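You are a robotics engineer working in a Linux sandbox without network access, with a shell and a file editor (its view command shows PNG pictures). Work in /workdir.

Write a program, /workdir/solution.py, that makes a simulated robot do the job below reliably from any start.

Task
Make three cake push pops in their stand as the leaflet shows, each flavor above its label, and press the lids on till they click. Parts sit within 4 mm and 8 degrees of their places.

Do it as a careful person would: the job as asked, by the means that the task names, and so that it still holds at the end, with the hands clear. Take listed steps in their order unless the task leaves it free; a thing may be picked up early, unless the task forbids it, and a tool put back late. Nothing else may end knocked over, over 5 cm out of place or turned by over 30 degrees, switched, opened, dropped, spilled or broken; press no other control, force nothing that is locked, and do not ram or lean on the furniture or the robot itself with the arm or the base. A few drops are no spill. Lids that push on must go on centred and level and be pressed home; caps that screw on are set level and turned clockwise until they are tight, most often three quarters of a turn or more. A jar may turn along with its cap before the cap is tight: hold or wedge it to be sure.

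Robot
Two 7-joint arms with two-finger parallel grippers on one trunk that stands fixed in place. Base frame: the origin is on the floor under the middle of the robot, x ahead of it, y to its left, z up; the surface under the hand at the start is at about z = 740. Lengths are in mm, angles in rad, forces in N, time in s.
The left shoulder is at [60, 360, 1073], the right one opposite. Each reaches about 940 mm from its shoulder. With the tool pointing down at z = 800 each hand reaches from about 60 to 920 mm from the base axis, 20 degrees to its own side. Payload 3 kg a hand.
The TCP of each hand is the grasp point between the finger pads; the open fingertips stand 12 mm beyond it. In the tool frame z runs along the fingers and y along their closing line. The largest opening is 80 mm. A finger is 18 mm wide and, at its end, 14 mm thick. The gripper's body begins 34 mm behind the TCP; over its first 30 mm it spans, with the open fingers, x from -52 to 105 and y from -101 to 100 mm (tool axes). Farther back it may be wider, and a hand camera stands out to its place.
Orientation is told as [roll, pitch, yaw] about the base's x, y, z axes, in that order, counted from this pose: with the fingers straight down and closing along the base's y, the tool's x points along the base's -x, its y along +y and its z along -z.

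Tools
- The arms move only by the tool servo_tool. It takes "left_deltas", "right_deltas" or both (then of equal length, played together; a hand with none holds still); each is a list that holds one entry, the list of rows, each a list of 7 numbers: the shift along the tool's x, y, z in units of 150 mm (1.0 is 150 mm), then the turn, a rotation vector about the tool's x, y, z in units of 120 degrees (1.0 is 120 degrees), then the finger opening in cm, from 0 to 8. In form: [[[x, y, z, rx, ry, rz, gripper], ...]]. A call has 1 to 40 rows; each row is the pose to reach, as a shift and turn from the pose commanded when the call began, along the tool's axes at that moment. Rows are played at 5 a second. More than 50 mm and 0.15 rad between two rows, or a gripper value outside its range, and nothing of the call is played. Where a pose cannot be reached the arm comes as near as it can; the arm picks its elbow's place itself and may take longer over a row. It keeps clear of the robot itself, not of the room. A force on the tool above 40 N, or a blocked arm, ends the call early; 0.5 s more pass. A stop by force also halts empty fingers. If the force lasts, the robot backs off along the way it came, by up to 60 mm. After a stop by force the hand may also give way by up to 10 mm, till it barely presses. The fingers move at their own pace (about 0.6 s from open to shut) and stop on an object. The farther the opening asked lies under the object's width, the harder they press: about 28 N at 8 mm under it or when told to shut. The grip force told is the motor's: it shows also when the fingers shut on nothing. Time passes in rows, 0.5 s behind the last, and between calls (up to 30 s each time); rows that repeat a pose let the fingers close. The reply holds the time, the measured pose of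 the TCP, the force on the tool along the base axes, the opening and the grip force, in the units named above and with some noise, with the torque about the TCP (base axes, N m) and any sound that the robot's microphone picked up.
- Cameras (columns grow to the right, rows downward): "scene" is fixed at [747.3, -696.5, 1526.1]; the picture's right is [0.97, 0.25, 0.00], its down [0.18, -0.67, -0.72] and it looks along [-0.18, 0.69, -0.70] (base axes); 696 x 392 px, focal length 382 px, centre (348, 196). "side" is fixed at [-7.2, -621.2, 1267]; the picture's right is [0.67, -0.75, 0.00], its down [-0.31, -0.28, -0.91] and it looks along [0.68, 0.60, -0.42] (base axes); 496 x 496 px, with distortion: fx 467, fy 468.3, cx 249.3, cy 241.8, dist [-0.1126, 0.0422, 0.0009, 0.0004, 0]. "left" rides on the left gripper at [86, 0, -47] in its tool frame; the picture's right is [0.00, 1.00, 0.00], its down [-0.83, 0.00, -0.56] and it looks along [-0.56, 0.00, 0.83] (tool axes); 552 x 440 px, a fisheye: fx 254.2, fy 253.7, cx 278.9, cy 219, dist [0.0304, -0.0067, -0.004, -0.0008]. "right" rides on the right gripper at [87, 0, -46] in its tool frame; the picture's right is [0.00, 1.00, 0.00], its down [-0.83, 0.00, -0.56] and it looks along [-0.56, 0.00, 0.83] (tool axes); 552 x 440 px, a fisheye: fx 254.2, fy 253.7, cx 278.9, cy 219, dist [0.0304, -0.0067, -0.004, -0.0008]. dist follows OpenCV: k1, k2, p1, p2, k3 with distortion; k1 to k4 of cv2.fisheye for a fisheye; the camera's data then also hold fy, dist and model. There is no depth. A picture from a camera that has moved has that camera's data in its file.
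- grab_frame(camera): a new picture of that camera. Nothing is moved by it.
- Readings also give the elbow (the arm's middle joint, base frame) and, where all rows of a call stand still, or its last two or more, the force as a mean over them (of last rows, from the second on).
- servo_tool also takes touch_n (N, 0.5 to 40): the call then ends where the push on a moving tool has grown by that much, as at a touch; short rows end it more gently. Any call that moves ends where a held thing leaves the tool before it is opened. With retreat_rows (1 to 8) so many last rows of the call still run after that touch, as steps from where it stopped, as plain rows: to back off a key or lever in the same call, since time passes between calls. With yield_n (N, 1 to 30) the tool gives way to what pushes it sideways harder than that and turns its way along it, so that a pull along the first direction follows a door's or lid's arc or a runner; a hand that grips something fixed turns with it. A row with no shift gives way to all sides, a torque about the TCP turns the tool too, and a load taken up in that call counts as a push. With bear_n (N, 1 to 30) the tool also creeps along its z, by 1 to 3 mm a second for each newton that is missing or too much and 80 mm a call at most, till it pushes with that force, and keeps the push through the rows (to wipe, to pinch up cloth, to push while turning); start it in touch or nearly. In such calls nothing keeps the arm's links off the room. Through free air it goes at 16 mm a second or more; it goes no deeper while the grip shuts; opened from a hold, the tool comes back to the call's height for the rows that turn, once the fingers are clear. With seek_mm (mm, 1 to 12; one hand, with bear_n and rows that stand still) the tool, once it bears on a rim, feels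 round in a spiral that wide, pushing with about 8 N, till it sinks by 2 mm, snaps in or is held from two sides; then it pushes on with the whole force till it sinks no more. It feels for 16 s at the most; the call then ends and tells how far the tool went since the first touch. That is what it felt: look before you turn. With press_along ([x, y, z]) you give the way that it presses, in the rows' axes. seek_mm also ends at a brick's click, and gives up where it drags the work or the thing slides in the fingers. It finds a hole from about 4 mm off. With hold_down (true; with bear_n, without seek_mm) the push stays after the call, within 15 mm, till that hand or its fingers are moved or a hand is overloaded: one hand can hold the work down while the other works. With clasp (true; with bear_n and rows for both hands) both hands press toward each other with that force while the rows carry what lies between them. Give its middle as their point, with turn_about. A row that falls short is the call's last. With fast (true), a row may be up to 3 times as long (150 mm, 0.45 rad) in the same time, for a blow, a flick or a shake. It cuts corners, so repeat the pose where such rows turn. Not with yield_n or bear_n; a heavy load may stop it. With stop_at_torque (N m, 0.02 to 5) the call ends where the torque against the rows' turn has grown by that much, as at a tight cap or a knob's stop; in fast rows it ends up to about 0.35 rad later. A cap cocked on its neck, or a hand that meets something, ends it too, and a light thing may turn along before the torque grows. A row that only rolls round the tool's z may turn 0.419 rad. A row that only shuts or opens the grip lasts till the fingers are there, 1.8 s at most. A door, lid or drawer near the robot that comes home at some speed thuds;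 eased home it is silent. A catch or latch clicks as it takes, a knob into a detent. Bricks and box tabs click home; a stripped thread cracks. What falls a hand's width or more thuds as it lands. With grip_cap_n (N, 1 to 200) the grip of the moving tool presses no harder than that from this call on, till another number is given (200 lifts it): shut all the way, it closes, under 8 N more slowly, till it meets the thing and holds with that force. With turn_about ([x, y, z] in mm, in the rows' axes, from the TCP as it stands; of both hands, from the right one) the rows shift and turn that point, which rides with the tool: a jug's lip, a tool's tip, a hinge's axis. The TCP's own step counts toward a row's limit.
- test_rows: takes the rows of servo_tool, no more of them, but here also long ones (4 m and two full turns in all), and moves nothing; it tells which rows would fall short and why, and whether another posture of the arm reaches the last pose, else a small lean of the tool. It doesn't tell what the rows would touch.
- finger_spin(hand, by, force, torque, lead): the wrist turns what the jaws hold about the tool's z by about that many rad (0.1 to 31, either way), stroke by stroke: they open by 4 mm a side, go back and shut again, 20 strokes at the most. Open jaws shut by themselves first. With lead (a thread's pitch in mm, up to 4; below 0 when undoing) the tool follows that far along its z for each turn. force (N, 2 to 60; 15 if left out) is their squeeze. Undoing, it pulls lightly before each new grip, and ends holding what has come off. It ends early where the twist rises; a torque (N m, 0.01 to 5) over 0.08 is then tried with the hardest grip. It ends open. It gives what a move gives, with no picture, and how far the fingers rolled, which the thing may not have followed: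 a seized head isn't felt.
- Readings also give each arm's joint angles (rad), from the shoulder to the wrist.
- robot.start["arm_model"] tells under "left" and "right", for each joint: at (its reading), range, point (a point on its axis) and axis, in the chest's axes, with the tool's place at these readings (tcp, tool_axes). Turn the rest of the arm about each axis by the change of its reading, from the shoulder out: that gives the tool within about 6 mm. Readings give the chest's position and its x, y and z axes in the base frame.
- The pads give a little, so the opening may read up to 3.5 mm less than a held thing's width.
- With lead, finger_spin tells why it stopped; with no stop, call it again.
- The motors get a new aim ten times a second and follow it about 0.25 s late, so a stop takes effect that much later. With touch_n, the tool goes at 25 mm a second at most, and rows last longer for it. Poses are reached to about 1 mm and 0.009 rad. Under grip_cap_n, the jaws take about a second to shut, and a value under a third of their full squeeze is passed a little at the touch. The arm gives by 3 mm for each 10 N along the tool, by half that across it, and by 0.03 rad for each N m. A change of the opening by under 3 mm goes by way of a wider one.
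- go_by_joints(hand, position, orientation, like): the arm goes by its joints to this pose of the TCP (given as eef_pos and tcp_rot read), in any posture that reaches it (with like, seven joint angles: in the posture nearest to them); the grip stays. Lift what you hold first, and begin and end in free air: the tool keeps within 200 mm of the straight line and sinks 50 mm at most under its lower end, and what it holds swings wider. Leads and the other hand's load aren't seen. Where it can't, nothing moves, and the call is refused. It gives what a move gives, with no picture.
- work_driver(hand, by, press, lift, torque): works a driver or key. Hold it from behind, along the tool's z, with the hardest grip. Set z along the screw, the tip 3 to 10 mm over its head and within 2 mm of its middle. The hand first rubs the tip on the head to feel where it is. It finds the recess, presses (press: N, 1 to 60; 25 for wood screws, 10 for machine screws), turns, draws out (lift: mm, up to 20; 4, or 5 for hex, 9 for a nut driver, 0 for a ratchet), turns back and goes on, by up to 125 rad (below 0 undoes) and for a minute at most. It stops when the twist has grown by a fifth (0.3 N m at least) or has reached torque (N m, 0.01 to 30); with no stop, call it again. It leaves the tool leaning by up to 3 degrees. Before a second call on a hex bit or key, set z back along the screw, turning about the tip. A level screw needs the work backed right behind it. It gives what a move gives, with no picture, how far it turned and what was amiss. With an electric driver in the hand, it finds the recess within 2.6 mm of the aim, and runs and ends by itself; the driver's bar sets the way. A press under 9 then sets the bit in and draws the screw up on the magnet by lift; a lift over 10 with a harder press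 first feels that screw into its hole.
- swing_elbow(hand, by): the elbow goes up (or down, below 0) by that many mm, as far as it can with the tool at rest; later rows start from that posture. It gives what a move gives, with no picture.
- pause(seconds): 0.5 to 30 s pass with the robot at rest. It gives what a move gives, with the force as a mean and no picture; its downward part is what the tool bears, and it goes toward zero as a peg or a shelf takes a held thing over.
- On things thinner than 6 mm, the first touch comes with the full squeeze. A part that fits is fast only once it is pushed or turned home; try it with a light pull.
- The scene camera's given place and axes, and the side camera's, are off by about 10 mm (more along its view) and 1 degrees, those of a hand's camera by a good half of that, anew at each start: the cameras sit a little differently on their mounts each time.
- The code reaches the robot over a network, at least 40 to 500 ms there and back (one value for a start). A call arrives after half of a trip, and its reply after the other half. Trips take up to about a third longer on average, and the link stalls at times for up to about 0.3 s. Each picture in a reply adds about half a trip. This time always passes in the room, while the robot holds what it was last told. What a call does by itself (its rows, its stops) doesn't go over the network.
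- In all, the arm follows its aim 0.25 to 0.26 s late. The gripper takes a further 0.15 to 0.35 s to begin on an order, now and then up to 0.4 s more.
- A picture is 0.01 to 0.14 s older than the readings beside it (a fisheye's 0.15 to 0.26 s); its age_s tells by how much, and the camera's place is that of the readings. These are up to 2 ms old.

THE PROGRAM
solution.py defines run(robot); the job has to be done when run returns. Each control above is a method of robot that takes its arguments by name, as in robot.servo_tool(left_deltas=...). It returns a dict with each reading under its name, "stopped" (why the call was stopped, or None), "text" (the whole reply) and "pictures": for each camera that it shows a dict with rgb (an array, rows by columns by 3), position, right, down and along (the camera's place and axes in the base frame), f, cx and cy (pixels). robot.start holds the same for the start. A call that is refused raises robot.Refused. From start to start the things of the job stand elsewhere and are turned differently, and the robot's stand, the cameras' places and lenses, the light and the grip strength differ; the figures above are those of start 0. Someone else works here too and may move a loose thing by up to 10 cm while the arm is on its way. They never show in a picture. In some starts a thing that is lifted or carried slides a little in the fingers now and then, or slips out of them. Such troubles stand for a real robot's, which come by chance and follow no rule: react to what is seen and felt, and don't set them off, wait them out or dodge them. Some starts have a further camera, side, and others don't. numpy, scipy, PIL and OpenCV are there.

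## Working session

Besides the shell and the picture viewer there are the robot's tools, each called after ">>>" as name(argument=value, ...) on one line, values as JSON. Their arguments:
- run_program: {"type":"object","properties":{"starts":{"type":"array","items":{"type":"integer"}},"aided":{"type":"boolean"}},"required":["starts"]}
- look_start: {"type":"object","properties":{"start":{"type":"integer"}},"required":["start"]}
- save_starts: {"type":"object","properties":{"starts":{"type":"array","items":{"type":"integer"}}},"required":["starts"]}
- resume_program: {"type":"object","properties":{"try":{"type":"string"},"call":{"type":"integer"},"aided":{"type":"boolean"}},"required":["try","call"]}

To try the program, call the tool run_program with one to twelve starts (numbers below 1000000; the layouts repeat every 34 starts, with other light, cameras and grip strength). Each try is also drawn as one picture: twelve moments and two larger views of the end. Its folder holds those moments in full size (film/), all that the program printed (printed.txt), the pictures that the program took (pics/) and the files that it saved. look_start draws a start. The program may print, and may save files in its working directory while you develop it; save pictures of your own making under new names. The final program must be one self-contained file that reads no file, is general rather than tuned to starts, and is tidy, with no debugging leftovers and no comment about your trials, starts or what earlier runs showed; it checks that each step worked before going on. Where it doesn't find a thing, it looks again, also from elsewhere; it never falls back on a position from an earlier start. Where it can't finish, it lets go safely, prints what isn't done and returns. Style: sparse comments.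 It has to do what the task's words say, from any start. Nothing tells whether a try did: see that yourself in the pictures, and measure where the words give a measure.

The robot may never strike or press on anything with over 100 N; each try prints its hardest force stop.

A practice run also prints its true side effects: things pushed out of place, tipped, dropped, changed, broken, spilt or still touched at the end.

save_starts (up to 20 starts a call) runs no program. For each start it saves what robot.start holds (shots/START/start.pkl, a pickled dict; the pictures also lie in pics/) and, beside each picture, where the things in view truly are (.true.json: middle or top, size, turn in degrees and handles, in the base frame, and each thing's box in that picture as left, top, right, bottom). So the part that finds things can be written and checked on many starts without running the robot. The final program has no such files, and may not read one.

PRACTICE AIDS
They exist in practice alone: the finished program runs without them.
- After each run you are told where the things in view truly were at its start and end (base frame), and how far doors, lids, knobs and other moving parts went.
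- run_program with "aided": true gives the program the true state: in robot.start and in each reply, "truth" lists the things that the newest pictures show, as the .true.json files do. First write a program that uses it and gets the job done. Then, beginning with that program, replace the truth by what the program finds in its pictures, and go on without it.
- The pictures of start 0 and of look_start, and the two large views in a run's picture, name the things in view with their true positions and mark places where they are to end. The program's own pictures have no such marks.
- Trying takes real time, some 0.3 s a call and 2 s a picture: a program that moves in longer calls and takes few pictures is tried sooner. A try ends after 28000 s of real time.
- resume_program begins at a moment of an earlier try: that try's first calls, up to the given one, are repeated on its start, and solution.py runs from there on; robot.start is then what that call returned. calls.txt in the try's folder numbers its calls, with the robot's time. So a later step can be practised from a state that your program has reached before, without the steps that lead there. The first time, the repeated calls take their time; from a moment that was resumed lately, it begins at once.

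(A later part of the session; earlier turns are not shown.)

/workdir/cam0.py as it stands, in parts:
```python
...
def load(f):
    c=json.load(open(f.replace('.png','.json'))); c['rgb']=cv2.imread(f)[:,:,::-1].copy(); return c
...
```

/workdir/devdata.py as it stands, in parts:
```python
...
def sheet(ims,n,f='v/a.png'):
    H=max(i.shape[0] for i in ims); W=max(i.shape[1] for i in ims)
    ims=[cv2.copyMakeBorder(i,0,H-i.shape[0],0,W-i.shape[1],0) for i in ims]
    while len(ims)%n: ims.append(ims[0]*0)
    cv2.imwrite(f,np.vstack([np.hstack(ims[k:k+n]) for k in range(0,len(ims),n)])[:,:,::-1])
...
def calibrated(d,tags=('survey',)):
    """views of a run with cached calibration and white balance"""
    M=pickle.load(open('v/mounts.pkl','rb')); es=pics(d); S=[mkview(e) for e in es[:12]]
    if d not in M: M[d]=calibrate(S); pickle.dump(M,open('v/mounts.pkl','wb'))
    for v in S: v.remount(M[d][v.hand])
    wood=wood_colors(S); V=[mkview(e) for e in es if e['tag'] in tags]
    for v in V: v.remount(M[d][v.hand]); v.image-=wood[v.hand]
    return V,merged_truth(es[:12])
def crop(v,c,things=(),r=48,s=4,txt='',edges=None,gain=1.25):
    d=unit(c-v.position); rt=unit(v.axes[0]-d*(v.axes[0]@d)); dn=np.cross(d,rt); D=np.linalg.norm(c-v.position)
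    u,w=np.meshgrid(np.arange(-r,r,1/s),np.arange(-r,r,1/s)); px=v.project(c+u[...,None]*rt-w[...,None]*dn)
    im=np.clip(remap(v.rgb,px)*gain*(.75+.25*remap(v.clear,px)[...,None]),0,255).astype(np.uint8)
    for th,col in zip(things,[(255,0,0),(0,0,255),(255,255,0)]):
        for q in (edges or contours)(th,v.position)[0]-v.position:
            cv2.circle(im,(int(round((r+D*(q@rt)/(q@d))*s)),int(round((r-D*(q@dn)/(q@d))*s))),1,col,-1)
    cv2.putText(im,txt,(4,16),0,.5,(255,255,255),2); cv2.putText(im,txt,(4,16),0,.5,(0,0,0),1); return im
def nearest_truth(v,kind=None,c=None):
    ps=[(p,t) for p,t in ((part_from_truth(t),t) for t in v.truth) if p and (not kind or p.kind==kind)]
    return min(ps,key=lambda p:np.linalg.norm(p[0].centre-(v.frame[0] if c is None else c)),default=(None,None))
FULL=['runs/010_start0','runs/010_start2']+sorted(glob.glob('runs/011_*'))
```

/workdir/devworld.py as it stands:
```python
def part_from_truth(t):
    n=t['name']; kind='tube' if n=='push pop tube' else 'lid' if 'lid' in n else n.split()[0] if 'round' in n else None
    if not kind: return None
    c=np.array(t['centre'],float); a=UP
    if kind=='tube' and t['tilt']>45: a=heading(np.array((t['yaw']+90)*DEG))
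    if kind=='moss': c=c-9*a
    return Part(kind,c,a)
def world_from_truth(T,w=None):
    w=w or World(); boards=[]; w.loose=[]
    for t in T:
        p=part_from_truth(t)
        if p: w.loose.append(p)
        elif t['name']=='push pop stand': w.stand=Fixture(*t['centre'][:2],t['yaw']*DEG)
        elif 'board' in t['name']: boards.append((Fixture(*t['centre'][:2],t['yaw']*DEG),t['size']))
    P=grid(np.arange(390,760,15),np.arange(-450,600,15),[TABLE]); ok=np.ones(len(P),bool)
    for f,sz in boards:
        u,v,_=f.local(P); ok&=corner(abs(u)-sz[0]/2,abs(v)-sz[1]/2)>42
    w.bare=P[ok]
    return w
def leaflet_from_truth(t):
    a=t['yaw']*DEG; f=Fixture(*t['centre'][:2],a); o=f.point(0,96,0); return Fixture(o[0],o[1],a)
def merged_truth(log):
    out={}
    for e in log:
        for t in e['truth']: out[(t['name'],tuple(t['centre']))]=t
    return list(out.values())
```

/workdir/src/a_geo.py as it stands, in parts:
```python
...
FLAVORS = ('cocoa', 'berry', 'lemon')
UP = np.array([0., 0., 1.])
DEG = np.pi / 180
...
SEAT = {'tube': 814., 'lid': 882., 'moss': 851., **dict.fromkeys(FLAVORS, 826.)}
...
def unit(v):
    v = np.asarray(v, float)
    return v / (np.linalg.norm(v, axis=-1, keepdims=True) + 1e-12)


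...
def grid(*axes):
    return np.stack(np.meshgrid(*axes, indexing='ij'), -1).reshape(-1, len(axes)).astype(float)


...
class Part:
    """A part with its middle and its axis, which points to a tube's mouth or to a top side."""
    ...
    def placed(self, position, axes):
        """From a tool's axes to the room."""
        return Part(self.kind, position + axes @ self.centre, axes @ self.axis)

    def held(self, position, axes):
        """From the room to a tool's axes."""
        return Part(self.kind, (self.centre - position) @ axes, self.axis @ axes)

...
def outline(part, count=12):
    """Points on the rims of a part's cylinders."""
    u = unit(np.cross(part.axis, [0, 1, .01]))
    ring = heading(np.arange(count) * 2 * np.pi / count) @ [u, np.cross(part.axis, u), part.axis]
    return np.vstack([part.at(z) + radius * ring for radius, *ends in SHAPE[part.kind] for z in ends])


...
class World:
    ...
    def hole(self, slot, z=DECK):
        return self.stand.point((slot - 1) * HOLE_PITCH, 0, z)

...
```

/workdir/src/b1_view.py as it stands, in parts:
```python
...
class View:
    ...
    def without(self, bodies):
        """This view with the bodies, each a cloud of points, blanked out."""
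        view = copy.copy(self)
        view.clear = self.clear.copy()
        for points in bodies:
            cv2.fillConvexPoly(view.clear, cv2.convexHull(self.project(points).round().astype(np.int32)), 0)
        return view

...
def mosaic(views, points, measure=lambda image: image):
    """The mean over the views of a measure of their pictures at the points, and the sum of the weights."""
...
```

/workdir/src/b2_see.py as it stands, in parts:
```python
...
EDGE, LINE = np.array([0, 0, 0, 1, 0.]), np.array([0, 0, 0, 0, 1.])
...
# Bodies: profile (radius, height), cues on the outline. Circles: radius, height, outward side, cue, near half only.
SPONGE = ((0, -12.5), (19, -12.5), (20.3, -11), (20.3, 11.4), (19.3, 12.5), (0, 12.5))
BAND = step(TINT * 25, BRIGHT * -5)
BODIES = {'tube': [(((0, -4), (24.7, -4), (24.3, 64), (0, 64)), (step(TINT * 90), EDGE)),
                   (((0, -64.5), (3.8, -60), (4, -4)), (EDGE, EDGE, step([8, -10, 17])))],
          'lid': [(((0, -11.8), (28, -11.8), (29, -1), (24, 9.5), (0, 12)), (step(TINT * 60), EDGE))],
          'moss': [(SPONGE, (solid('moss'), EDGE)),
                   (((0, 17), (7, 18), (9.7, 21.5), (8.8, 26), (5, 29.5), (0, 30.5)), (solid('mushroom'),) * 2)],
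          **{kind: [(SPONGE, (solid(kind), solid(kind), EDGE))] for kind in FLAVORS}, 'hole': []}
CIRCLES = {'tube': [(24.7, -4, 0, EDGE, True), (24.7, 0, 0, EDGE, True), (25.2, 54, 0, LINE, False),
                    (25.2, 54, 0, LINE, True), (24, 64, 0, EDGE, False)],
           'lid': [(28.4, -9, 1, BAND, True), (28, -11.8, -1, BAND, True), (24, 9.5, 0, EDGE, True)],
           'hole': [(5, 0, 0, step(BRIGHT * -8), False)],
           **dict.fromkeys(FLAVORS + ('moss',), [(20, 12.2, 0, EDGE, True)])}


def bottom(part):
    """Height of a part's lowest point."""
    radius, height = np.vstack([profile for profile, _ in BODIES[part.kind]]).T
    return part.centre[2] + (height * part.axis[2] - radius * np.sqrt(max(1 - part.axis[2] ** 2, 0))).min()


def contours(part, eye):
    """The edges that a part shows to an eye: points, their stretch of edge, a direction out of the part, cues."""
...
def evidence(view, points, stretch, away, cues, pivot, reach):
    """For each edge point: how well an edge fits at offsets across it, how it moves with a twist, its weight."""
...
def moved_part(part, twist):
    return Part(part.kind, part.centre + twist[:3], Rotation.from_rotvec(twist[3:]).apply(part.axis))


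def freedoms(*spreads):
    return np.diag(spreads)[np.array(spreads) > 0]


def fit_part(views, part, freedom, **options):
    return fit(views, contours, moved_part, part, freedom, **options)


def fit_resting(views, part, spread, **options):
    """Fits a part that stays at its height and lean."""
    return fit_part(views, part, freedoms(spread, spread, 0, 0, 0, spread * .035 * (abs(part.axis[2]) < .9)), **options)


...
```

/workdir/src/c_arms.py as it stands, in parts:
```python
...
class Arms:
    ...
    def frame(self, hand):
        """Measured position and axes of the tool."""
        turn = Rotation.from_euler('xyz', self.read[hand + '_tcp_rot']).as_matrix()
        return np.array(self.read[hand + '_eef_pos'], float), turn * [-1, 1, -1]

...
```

```bash
cd /workdir && cat >> src/b3_eyes.py <<'E'


def fit_held(view, load, spread=4, lean=.16):
    """A held part, in the tool's axes, as the view shows it, and how well it fits."""
    x, y, z = view.frame[1].T
    nothing = np.zeros(3)
    freedom = [[*spread * x, *nothing], [*spread * z, *nothing], [*.8 * y, *nothing], [*nothing, *lean * y],
               [*nothing, *.02 * np.cross(y, view.frame[1] @ load.axis)]]
    part, quality = fit_part([view], load.placed(*view.frame), freedom, rounds=4)
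    return part.held(*view.frame), quality
E
cat > t_hand.py <<'E'
exec(open('devdata.py').read())
R={}; ims=[]; rng=np.random.default_rng(0)
for d in FULL[int(sys.argv[1])::int(sys.argv[2])]:
    V,T=calibrated(d,('align',)); W=world_from_truth(T)
    for v in V:
        p,t=nearest_truth(v,None,v.frame[0]-[0,0,12])
        if p is None or p.centre[2]<870 or np.linalg.norm(p.centre-v.frame[0])>60: continue
        if p.kind=='tube': p.axis=UP
        x,y,z=v.frame[1].T
        q0=moved_part(p,np.r_[x*rng.normal(0,2)+z*rng.normal(0,2),y*rng.normal(0,.05)])
        l,s=fit_held(v,q0.held(*v.frame)); q=l.placed(*v.frame); f=np.cross(y,UP)
        slot=min(range(3),key=lambda i:np.linalg.norm(W.hole(i)-p.centre)); h=W.hole(slot)
        w=v.without([outline(q)]) if p.kind!='tube' else v
        g0=Part('hole' if p.kind=='tube' else 'tube',h+[*rng.normal(0,2,2),0 if p.kind=='tube' else 4])
        if p.kind!='tube': h=nearest_truth(v,'tube',h)[0].centre
        g,s2=fit_resting([w],g0,3)
        r=[(q.centre-p.centre)@f,(q.centre-p.centre)@y,(q.centre-p.centre)[2],np.arcsin(q.axis@f)/DEG*(t['tilt']<2),s,(g.centre-h)@f,(g.centre-h)@y,s2]
        R.setdefault(p.kind if p.kind not in FLAVORS else 'round',[]).append(r)
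        if (np.abs(r[:3]).max()>3 or abs(r[3])>5 or np.abs(r[5:7]).max()>2.5) and len(ims)<8:
            ims.append(crop(v,(p.centre+h)/2+[0,0,10],[q,g],r=62,s=3.5,txt='%s %s tilt %d '%(d[-7:],p.kind,t['tilt'])+str(np.round(r,1))))
print('held f y z ang q | target f y q')
for k,r in R.items():
    r=np.array(r); print(k,len(r),'\n mean',r.mean(0),'\n sd  ',r.std(0),'\n max ',abs(r).max(0),'minq',r[:,[4,7]].min(0))
if ims: sheet(ims,4)
E
export OMP_NUM_THREADS=1; python3 t_hand.py 0 1
```

```text
held f y z ang q | target f y q
tube 87 
 mean [-0.11  0.53  0.66  0.22  0.44  0.24  0.4   0.68] 
 sd   [0.86 0.65 0.78 0.53 0.03 0.8  0.85 0.02] 
 max  [2.37 1.82 4.01 3.77 0.53 1.7  2.21 0.74] minq [0.39 0.63]
round 79 
 mean [ 2.22  0.49 -1.36 -2.02  0.69  0.12  0.35  0.41] 
 sd   [1.33 0.67 1.06 1.36 0.1  0.69 0.67 0.02] 
 max  [5.05 2.14 5.65 4.31 0.77 2.73 1.82 0.46] minq [0.33 0.37]
moss 72 
 mean [ 2.28  0.59 -0.95  1.46  0.53  0.24  0.43  0.41] 
 sd   [1.3  0.7  1.04 2.2  0.06 0.84 0.72 0.03] 
 max  [ 8.19  1.88  4.17 15.97  0.62  2.26  1.7   0.45] minq [0.23 0.31]
lid 65 
 mean [0.43 0.85 0.19 1.42 0.55 0.07 0.63 0.4 ] 
 sd   [1.22 0.68 1.16 1.45 0.07 0.84 0.73 0.02] 
 max  [4.99 2.19 2.59 4.69 0.65 2.45 2.31 0.43] minq [0.35 0.34]
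```

View /workdir/v/a.png

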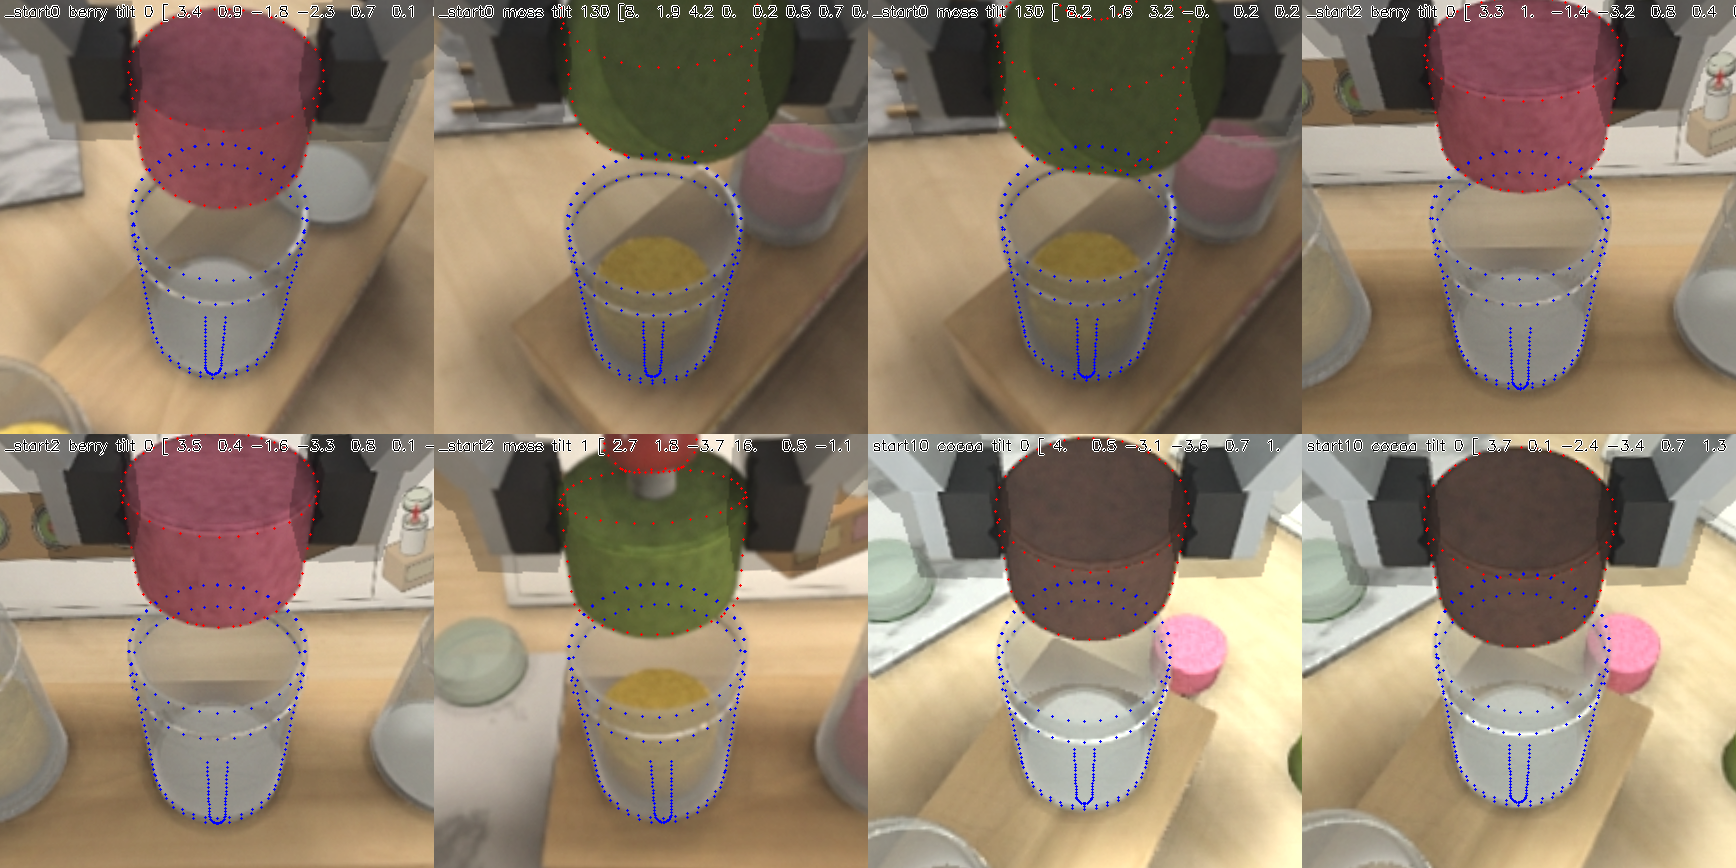

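```bash
cd /workdir && cat > t_shape.py <<'E'
exec(open('devdata.py').read())
D={'hand':[], 'table':[]}
for d in FULL[::1]:
    V,T=calibrated(d,('align','pick'))
    for v in V:
        p,t=nearest_truth(v,None,v.frame[0]-[0,0,12])
        if p is None or p.kind not in FLAVORS or t['tilt']>0: continue
        dist=np.linalg.norm(p.centre-v.frame[0])
        if v.tag=='align' and dist<30: D['hand'].append((v,p))
        if v.tag=='pick' and dist<75: p.centre[2]=752.5 if p.centre[2]<756 else 760.5; D['table'].append((v,p))
print({k:len(v) for k,v in D.items()})
def setshape(r,z0,z1,c0,c1,rb=None):
    S=((0,z0),(r-c0,z0),(r,z0+c0),(r,z1-c1),(r-c1,z1),(0,z1))
    for k in FLAVORS: BODIES[k]=[(S,BODIES[k][0][1])]; CIRCLES[k]=[(r-.3*c1,z1-.3*c1,0,EDGE,True)]
def offs(v,p):
    pts,st,aw,cu=contours(p,v.position); f,pull,w=evidence(v,pts,st,aw,cu,p.centre,10)
    o=(f.argmax(1)-10)/np.linalg.norm(pull[:,:3],axis=1); z=(pts-p.centre)[:,2]; near=((pts-p.centre)[:,:2]@unit((v.position-p.centre)[:2]))
    ok=(w>0)&(f.max(1)>.5)&(cu[:,3]==0)
    return [o[ok&m].mean() if (ok&m).any() else np.nan for m in ((z<-10)&(near>10),(z>10)&(near<-10),(abs(near)<8))]
setshape(20.3,-12.5,12.5,1.3,1.1)
for k,d in D.items(): print(k,'bottom-near, top-far, sides',np.nanmean([offs(v,p) for v,p in d],0),np.nanstd([offs(v,p) for v,p in d],0))
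E
python3 t_shape.py 2>&1 | grep -v Warn
```

```text
{'hand': 68, 'table': 37}
hand bottom-near, top-far, sides [-0.82  0.03 -0.82] [0.49 0.46 0.43]
table bottom-near, top-far, sides [-0.46  0.14  0.01] [0.45 0.52 0.17]
```

```bash
cd /workdir && python3 - <<'E'
s=open('/workdir/src/b2_see.py').read()
s=s.replace("SPONGE = ((0, -12.5), (19, -12.5), (20.3, -11), (20.3, 11.4), (19.3, 12.5), (0, 12.5))","SPONGE = ((0, -12.5), (17.7, -12.5), (20, -10.2), (20.1, 11.6), (19.2, 12.5), (0, 12.5))")
s=s.replace("[(20, 12.2, 0, EDGE, True)]","[(19.8, 12.2, 0, EDGE, True)]")
s=s.replace("\n\n\ndef bottom(part)","\n# A cup is a tube whose stick is hidden in the stand.\nBODIES['cup'], CIRCLES['cup'] = BODIES['tube'][:1], CIRCLES['tube']\n\n\ndef bottom(part)")
open('/workdir/src/b2_see.py','w').write(s)
E
sed -i "s/if p.kind=='tube' else 'tube',h+/if p.kind=='tube' else 'cup',h+/" t_hand.py
cat > t_seat.py <<'E'
exec(open('devdata.py').read())
R={}; ims=[]
for d in FULL[int(sys.argv[1])::int(sys.argv[2])]:
    V,T=calibrated(d,('placed','pressed')); W=world_from_truth(T)
    for v in V:
        slot=min(range(3),key=lambda i:np.linalg.norm((W.hole(i)-v.frame[0])[:2])); h=W.hole(slot)
        ps=[(p,t) for p,t in ((part_from_truth(t),t) for t in v.truth) if p and np.linalg.norm((p.centre-h)[:2])<20 and p.centre[2]>800]
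        if not ps: print('none'); continue
        p,t=max(ps,key=lambda p:p[0].centre[2])
        k='cup' if p.kind=='tube' else p.kind
        q,s=fit_part([v],Part(k,W.hole(slot,SEAT[p.kind])),freedoms(1.5,1.5,4,.1,.1,0) if k!='cup' else freedoms(3,3,2,0,0,0))
        # a wrong guess: the next thing is there already
        nk={'tube':W.labels[slot],'moss':'lid','lid':'lid'}.get(p.kind,'moss')
        q2,s2=fit_part([v],Part(nk,W.hole(slot,SEAT[nk])),freedoms(1.5,1.5,4,.1,.1,0))
        lk=lambda kind,z: mosaic([v],W.hole(slot,z)+grid(np.arange(-9,10,3),np.arange(-9,10,3),[0]),lambda im:im)[0].mean(0)
        r=[*(q.centre-p.centre),np.arccos(q.axis[2])/DEG,t['tilt'],s,s2,*lk(0,SEAT[p.kind]+(12 if p.kind!='moss' else 24))[1:]]
        R.setdefault(p.kind+' '+v.tag,[]).append(r)
        if len(R[p.kind+' '+v.tag])<3 or t['tilt']>8: ims.append(crop(v,h+[0,0,45],[q],r=55,s=3.2,txt='%s %s tilt %d q%.2f'%(d[-7:],p.kind,t['tilt'],s)))
print('x y z ang truetilt q wrongq col')
for k,r in R.items():
    r=np.array(r); print(k,len(r),'\n mean',r.mean(0),'\n sd  ',r.std(0),'\n max ',abs(r).max(0),'minq',r[:,5].min(0))
sheet(ims[:20],5)
E
export OMP_NUM_THREADS=1; python3 t_hand.py 0 2 > v/o0.txt; cat v/o0.txt; python3 t_seat.py 0 1
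```

```text
held f y z ang q | target f y q
tube 45 
 mean [0.04 0.51 0.53 0.26 0.44 0.32 0.11 0.68] 
 sd   [0.56 0.55 0.63 0.38 0.02 0.44 0.68 0.02] 
 max  [1.79 1.78 1.74 1.62 0.5  1.4  1.27 0.71] minq [0.39 0.63]
round 37 
 mean [ 0.7   0.44 -0.67 -1.85  0.69 -0.02  0.29  0.52] 
 sd   [0.74 0.75 0.55 1.45 0.05 0.52 0.65 0.02] 
 max  [2.17 1.9  1.36 6.6  0.75 1.29 1.55 0.57] minq [0.5  0.47]
moss 33 
 mean [ 0.63  0.46 -0.44  4.37  0.49  0.11  0.44  0.49] 
 sd   [2.23 0.65 1.37 5.26 0.08 0.83 0.75 0.04] 
 max  [ 9.42  1.44  4.14 18.04  0.57  1.73  1.63  0.54] minq [0.21 0.37]
lid 27 
 mean [ 0.81  0.97 -0.43  1.18  0.53  0.    0.66  0.48] 
 sd   [1.57 0.67 1.61 1.4  0.08 0.73 0.73 0.03] 
 max  [5.2  1.98 4.65 4.1  0.64 1.45 1.86 0.54] minq [0.36 0.41]
x y z ang truetilt q wrongq col
tube placed 42 
 mean [ 0.45 -0.57  0.8   0.    0.    0.48  0.16 -0.13  0.18] 
 sd   [0.76 0.64 0.57 0.   0.   0.02 0.03 0.01 0.01] 
 max  [1.64 1.73 1.89 0.   0.   0.54 0.25 0.14 0.19] minq 0.4344696600371993
lemon placed 13 
 mean [-0.4  -0.06  0.78  3.11  0.    0.48  0.2   0.01 -0.33] 
 sd   [0.6  0.77 0.85 2.1  0.   0.02 0.01 0.01 0.05] 
 max  [1.3  1.35 2.38 8.16 0.   0.53 0.22 0.03 0.41] minq 0.442668880870044
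berry placed 13 
 mean [-0.   -0.12  1.1   3.12  0.    0.57  0.19  0.3   0.32] 
 sd   [0.57 0.74 0.93 2.09 0.   0.02 0.03 0.06 0.03] 
 max  [1.29 1.41 2.09 8.83 0.   0.61 0.26 0.4  0.36] minq 0.5330251415239848
cocoa placed 13 
 mean [ 0.26 -0.11 -4.55  6.01  1.92  0.46  0.18  0.04  0.14] 
 sd   [ 0.86  0.77 13.1   4.22  6.66  0.08  0.02  0.04  0.01] 
 max  [ 1.6   2.15 49.53 13.02 25.    0.56  0.22  0.11  0.16] minq 0.2061356403332348
moss placed 38 
 mean [ 0.05 -0.08  0.75  1.13  4.45  0.58  0.28  0.28  0.03] 
 sd   [ 0.55  0.84  2.77  1.56 27.05  0.04  0.03  0.09  0.05] 
 max  [  1.37   1.81  17.08  10.32 169.     0.69   0.35   0.41   0.27] minq 0.43657512598039444
lid placed 31 
 mean [-0.68  0.18  0.88  2.34  0.    0.55  0.55 -0.15  0.13] 
 sd   [0.78 0.94 0.45 0.51 0.   0.02 0.02 0.01 0.01] 
 max  [2.14 1.91 1.75 3.24 0.   0.59 0.59 0.19 0.16] minq 0.5022490723940947
lid pressed 31 
 mean [-0.59  0.18  0.81  2.72  0.    0.54  0.54 -0.15  0.14] 
 sd   [0.87 0.91 0.4  0.29 0.   0.02 0.02 0.01 0.01] 
 max  [1.93 1.9  1.69 3.42 0.   0.58 0.58 0.19 0.17] minq 0.5081558105761766
```

View /workdir/v/a.png

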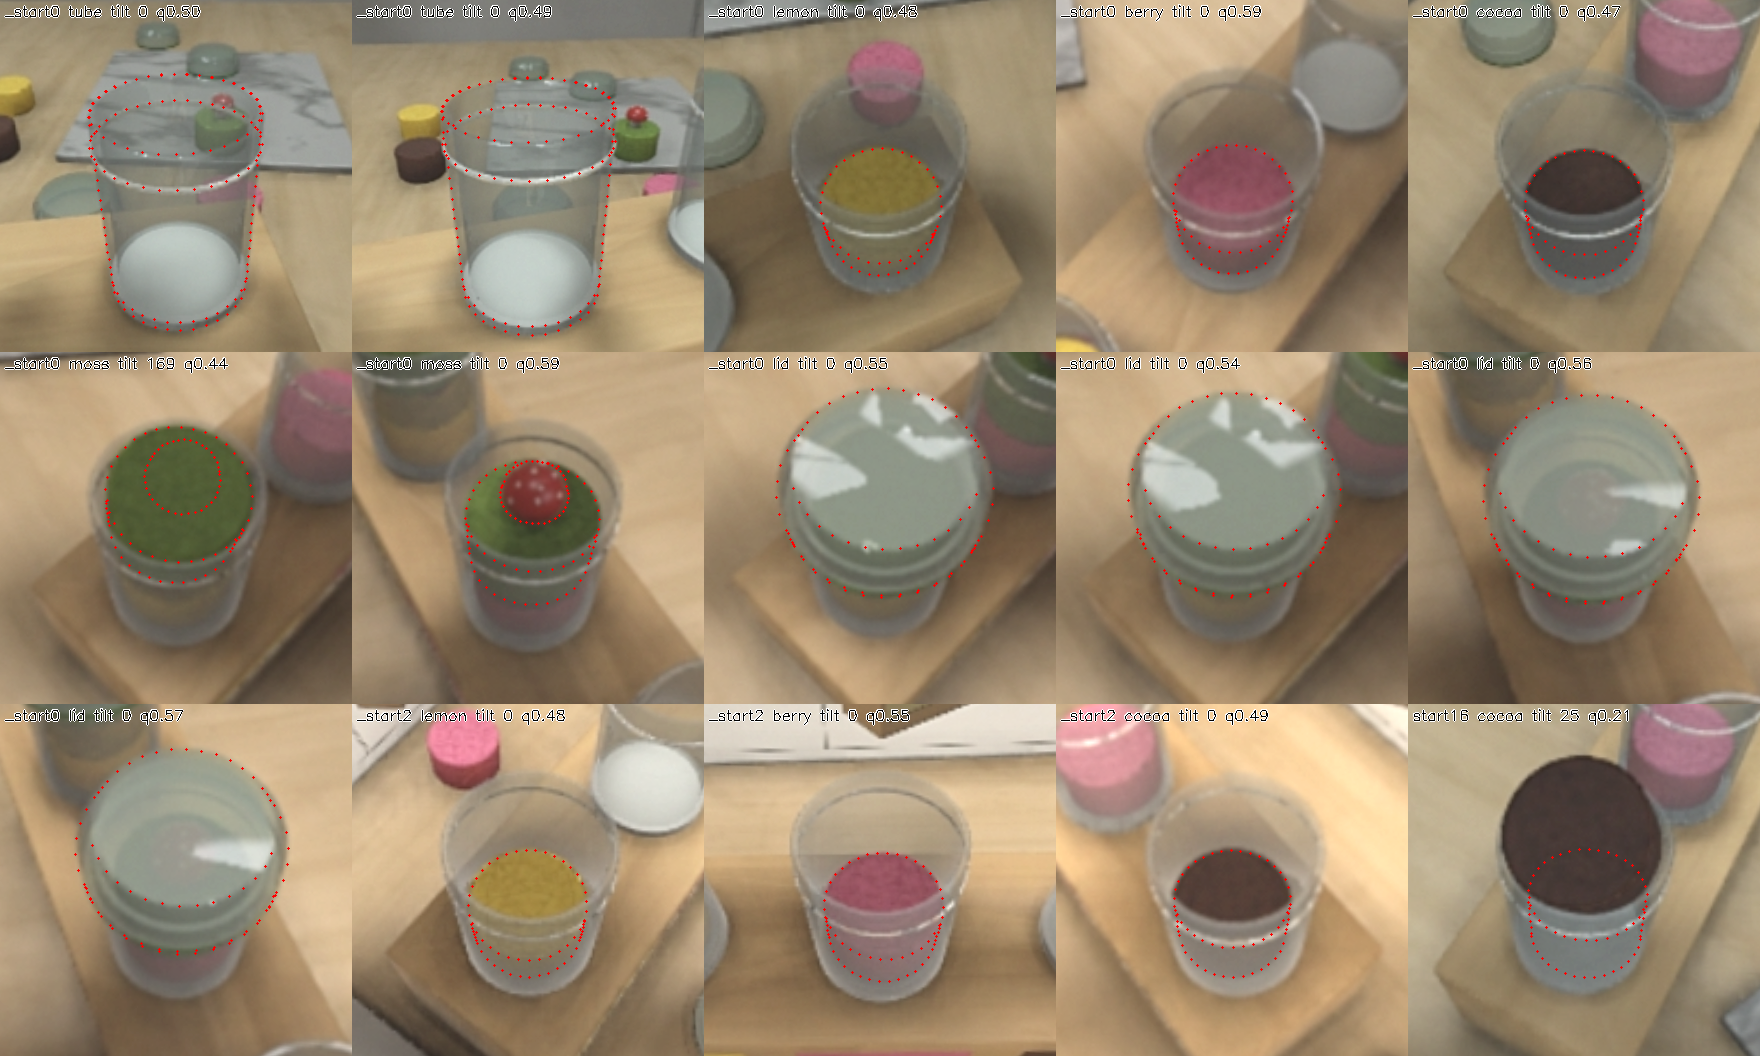

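```bash
cd /workdir && sed -i "s/if (np.abs(r\[:3\]).max()>3 or abs(r\[3\])>5 or np.abs(r\[5:7\]).max()>2.5) and len(ims)<8:/if (np.abs(r[:3]).max()>2.5 or abs(r[3])>5) and len(ims)<12 and t['tilt']<90:/; s/crop(v,(p.centre+h)\/2+\[0,0,10\],\[q,g\],r=62,s=3.5/crop(v,p.centre+[0,0,5],[q,p],r=42,s=5/" t_hand.py && OMP_NUM_THREADS=1 python3 t_hand.py 0 2 >/dev/null
```

```text
(no output)
```

View /workdir/v/a.png

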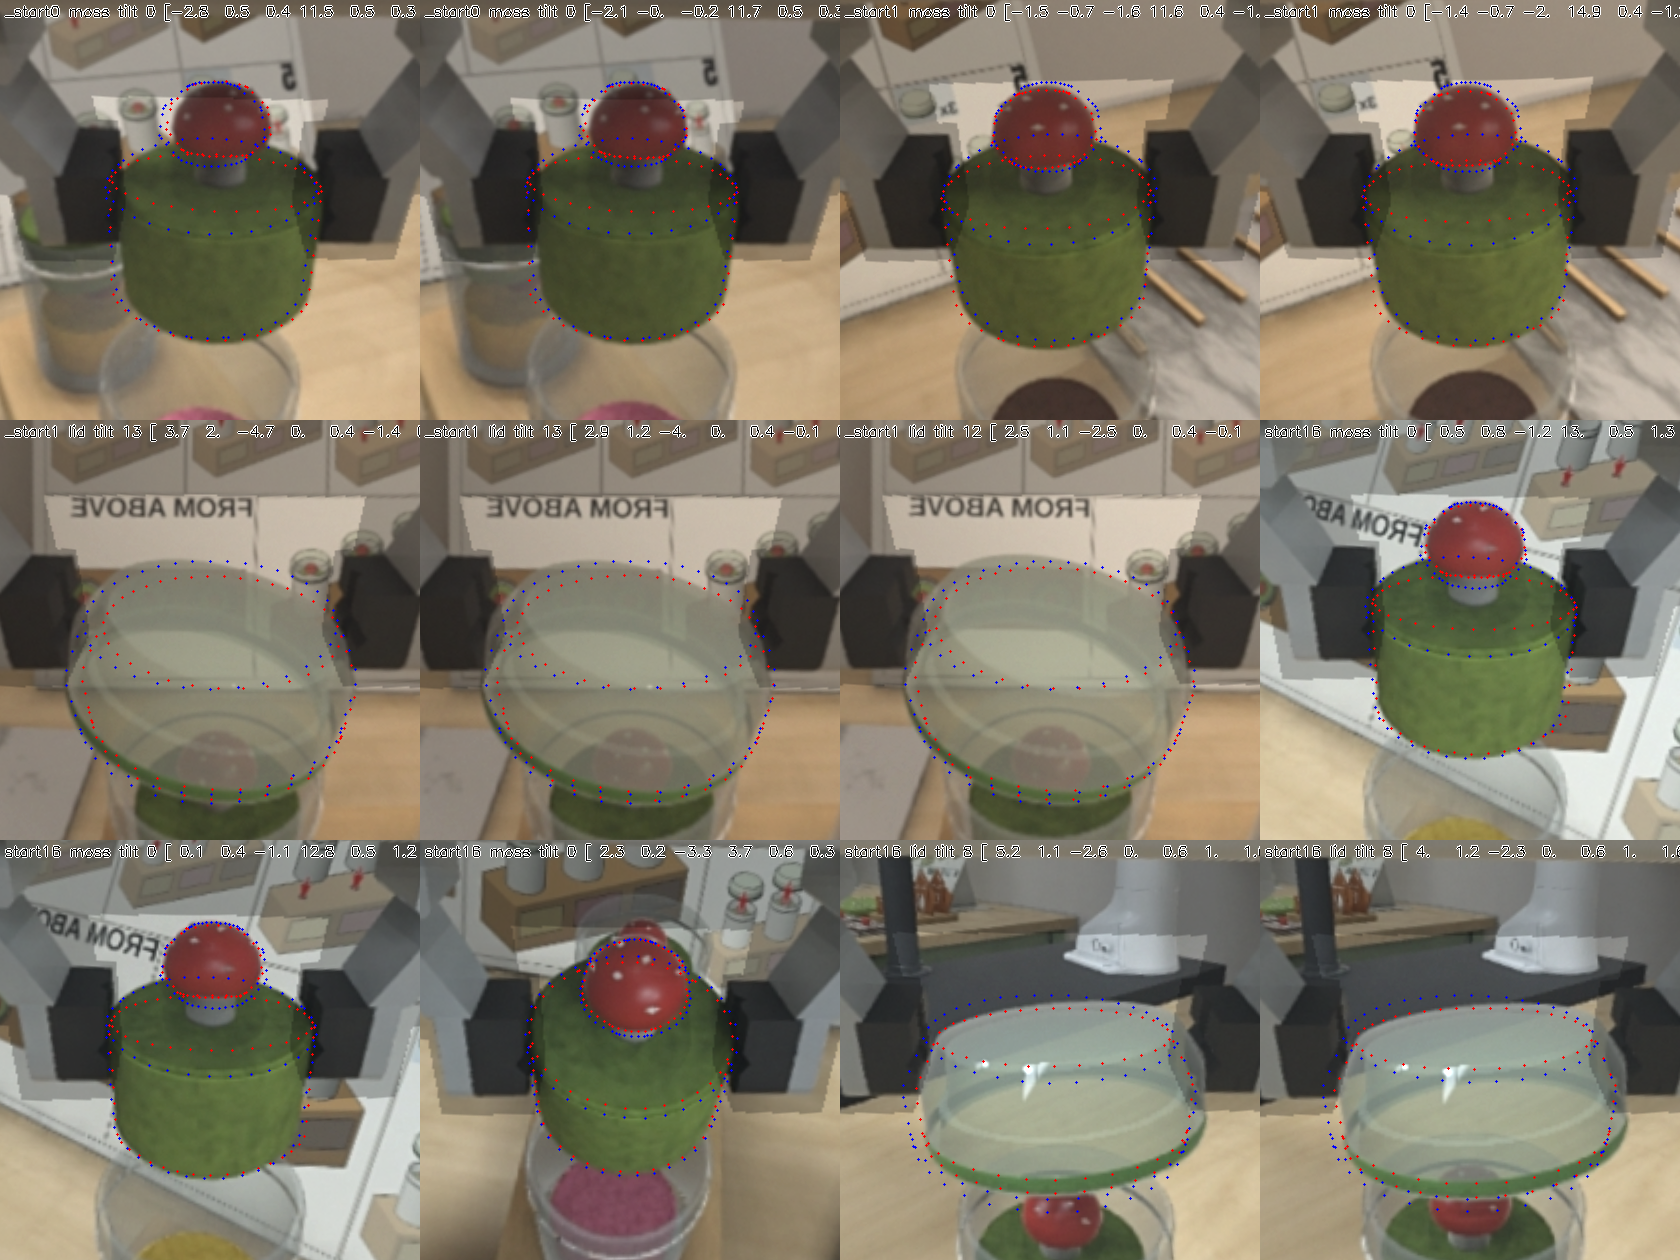

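```bash
cd /workdir && python3 - <<'E'
s=open('/workdir/src/b2_see.py').read()
s=s.replace("((0, 17), (7, 18), (9.7, 21.5), (8.8, 26), (5, 29.5), (0, 30.5))","((0, 19), (8.4, 19.3), (9.4, 22), (8.3, 26), (4.8, 29.2), (0, 30.1))")
s=s.replace("[(19.8, 12.2, 0, EDGE, True)]","[(19.8, 12.2, 0, EDGE, True), (20, 11.6, 0, LINE, True)]")
open('/workdir/src/b2_see.py','w').write(s)
s=open('/workdir/src/b3_eyes.py').read()
s=s.replace("[*nothing, *.02 * np.cross(y","[*nothing, *(.6 * lean if load.kind == 'lid' else .02) * np.cross(y")
open('/workdir/src/b3_eyes.py','w').write(s)
E
OMP_NUM_THREADS=1 python3 t_hand.py 0 2 & OMP_NUM_THREADS=1 python3 t_hand.py 1 2 > v/o1.txt; wait; cat v/o1.txt
```

```text
held f y z ang q | target f y q
tube 45 
 mean [0.04 0.51 0.53 0.26 0.44 0.32 0.11 0.68] 
 sd   [0.56 0.55 0.63 0.38 0.02 0.44 0.68 0.02] 
 max  [1.79 1.78 1.74 1.62 0.5  1.4  1.27 0.71] minq [0.39 0.63]
round 37 
 mean [ 0.6   0.46 -0.54 -1.31  0.66 -0.02  0.28  0.52] 
 sd   [0.75 0.77 0.54 1.53 0.05 0.51 0.65 0.02] 
 max  [1.99 2.12 1.34 8.26 0.72 1.29 1.55 0.57] minq [0.48 0.47]
moss 33 
 mean [-0.02  0.42  0.08  2.    0.52  0.12  0.44  0.49] 
 sd   [1.7  0.71 0.94 1.23 0.09 0.83 0.75 0.04] 
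 max  [6.33 1.55 4.01 3.86 0.61 1.73 1.61 0.54] minq [0.15 0.37]
lid 27 
 mean [0.22 0.87 0.2  1.03 0.58 0.05 0.68 0.48] 
 sd   [1.15 0.66 0.8  1.26 0.03 0.73 0.71 0.03] 
 max  [4.93 2.07 2.36 3.7  0.64 1.45 1.85 0.54] minq [0.5  0.41]
held f y z ang q | target f y q
tube 42 
 mean [-0.1   0.62  0.72  0.21  0.44  0.28  0.5   0.67] 
 sd   [1.13 0.75 0.94 0.69 0.04 1.24 1.28 0.1 ] 
 max  [2.76 1.85 4.69 4.3  0.53 4.87 5.57 0.74] minq [0.37 0.08]
round 42 
 mean [ 0.45  0.52 -0.4  -1.38  0.63  0.27  0.4   0.5 ] 
 sd   [1.61 0.57 1.32 1.48 0.12 0.77 0.69 0.02] 
 max  [5.41 2.12 4.39 5.98 0.74 2.84 1.84 0.54] minq [0.32 0.43]
moss 39 
 mean [ 0.58  0.69 -0.22  2.06  0.55  0.42  0.49  0.49] 
 sd   [0.72 0.6  0.46 0.91 0.03 0.78 0.67 0.02] 
 max  [2.48 1.65 1.42 2.9  0.62 2.36 1.81 0.53] minq [0.49 0.42]
lid 38 
 mean [0.09 0.7  0.68 2.07 0.58 0.3  0.62 0.49] 
 sd   [1.18 0.68 0.73 1.43 0.04 0.72 0.76 0.03] 
 max  [3.89 2.18 1.81 4.88 0.64 2.52 2.31 0.55] minq [0.51 0.42]
```

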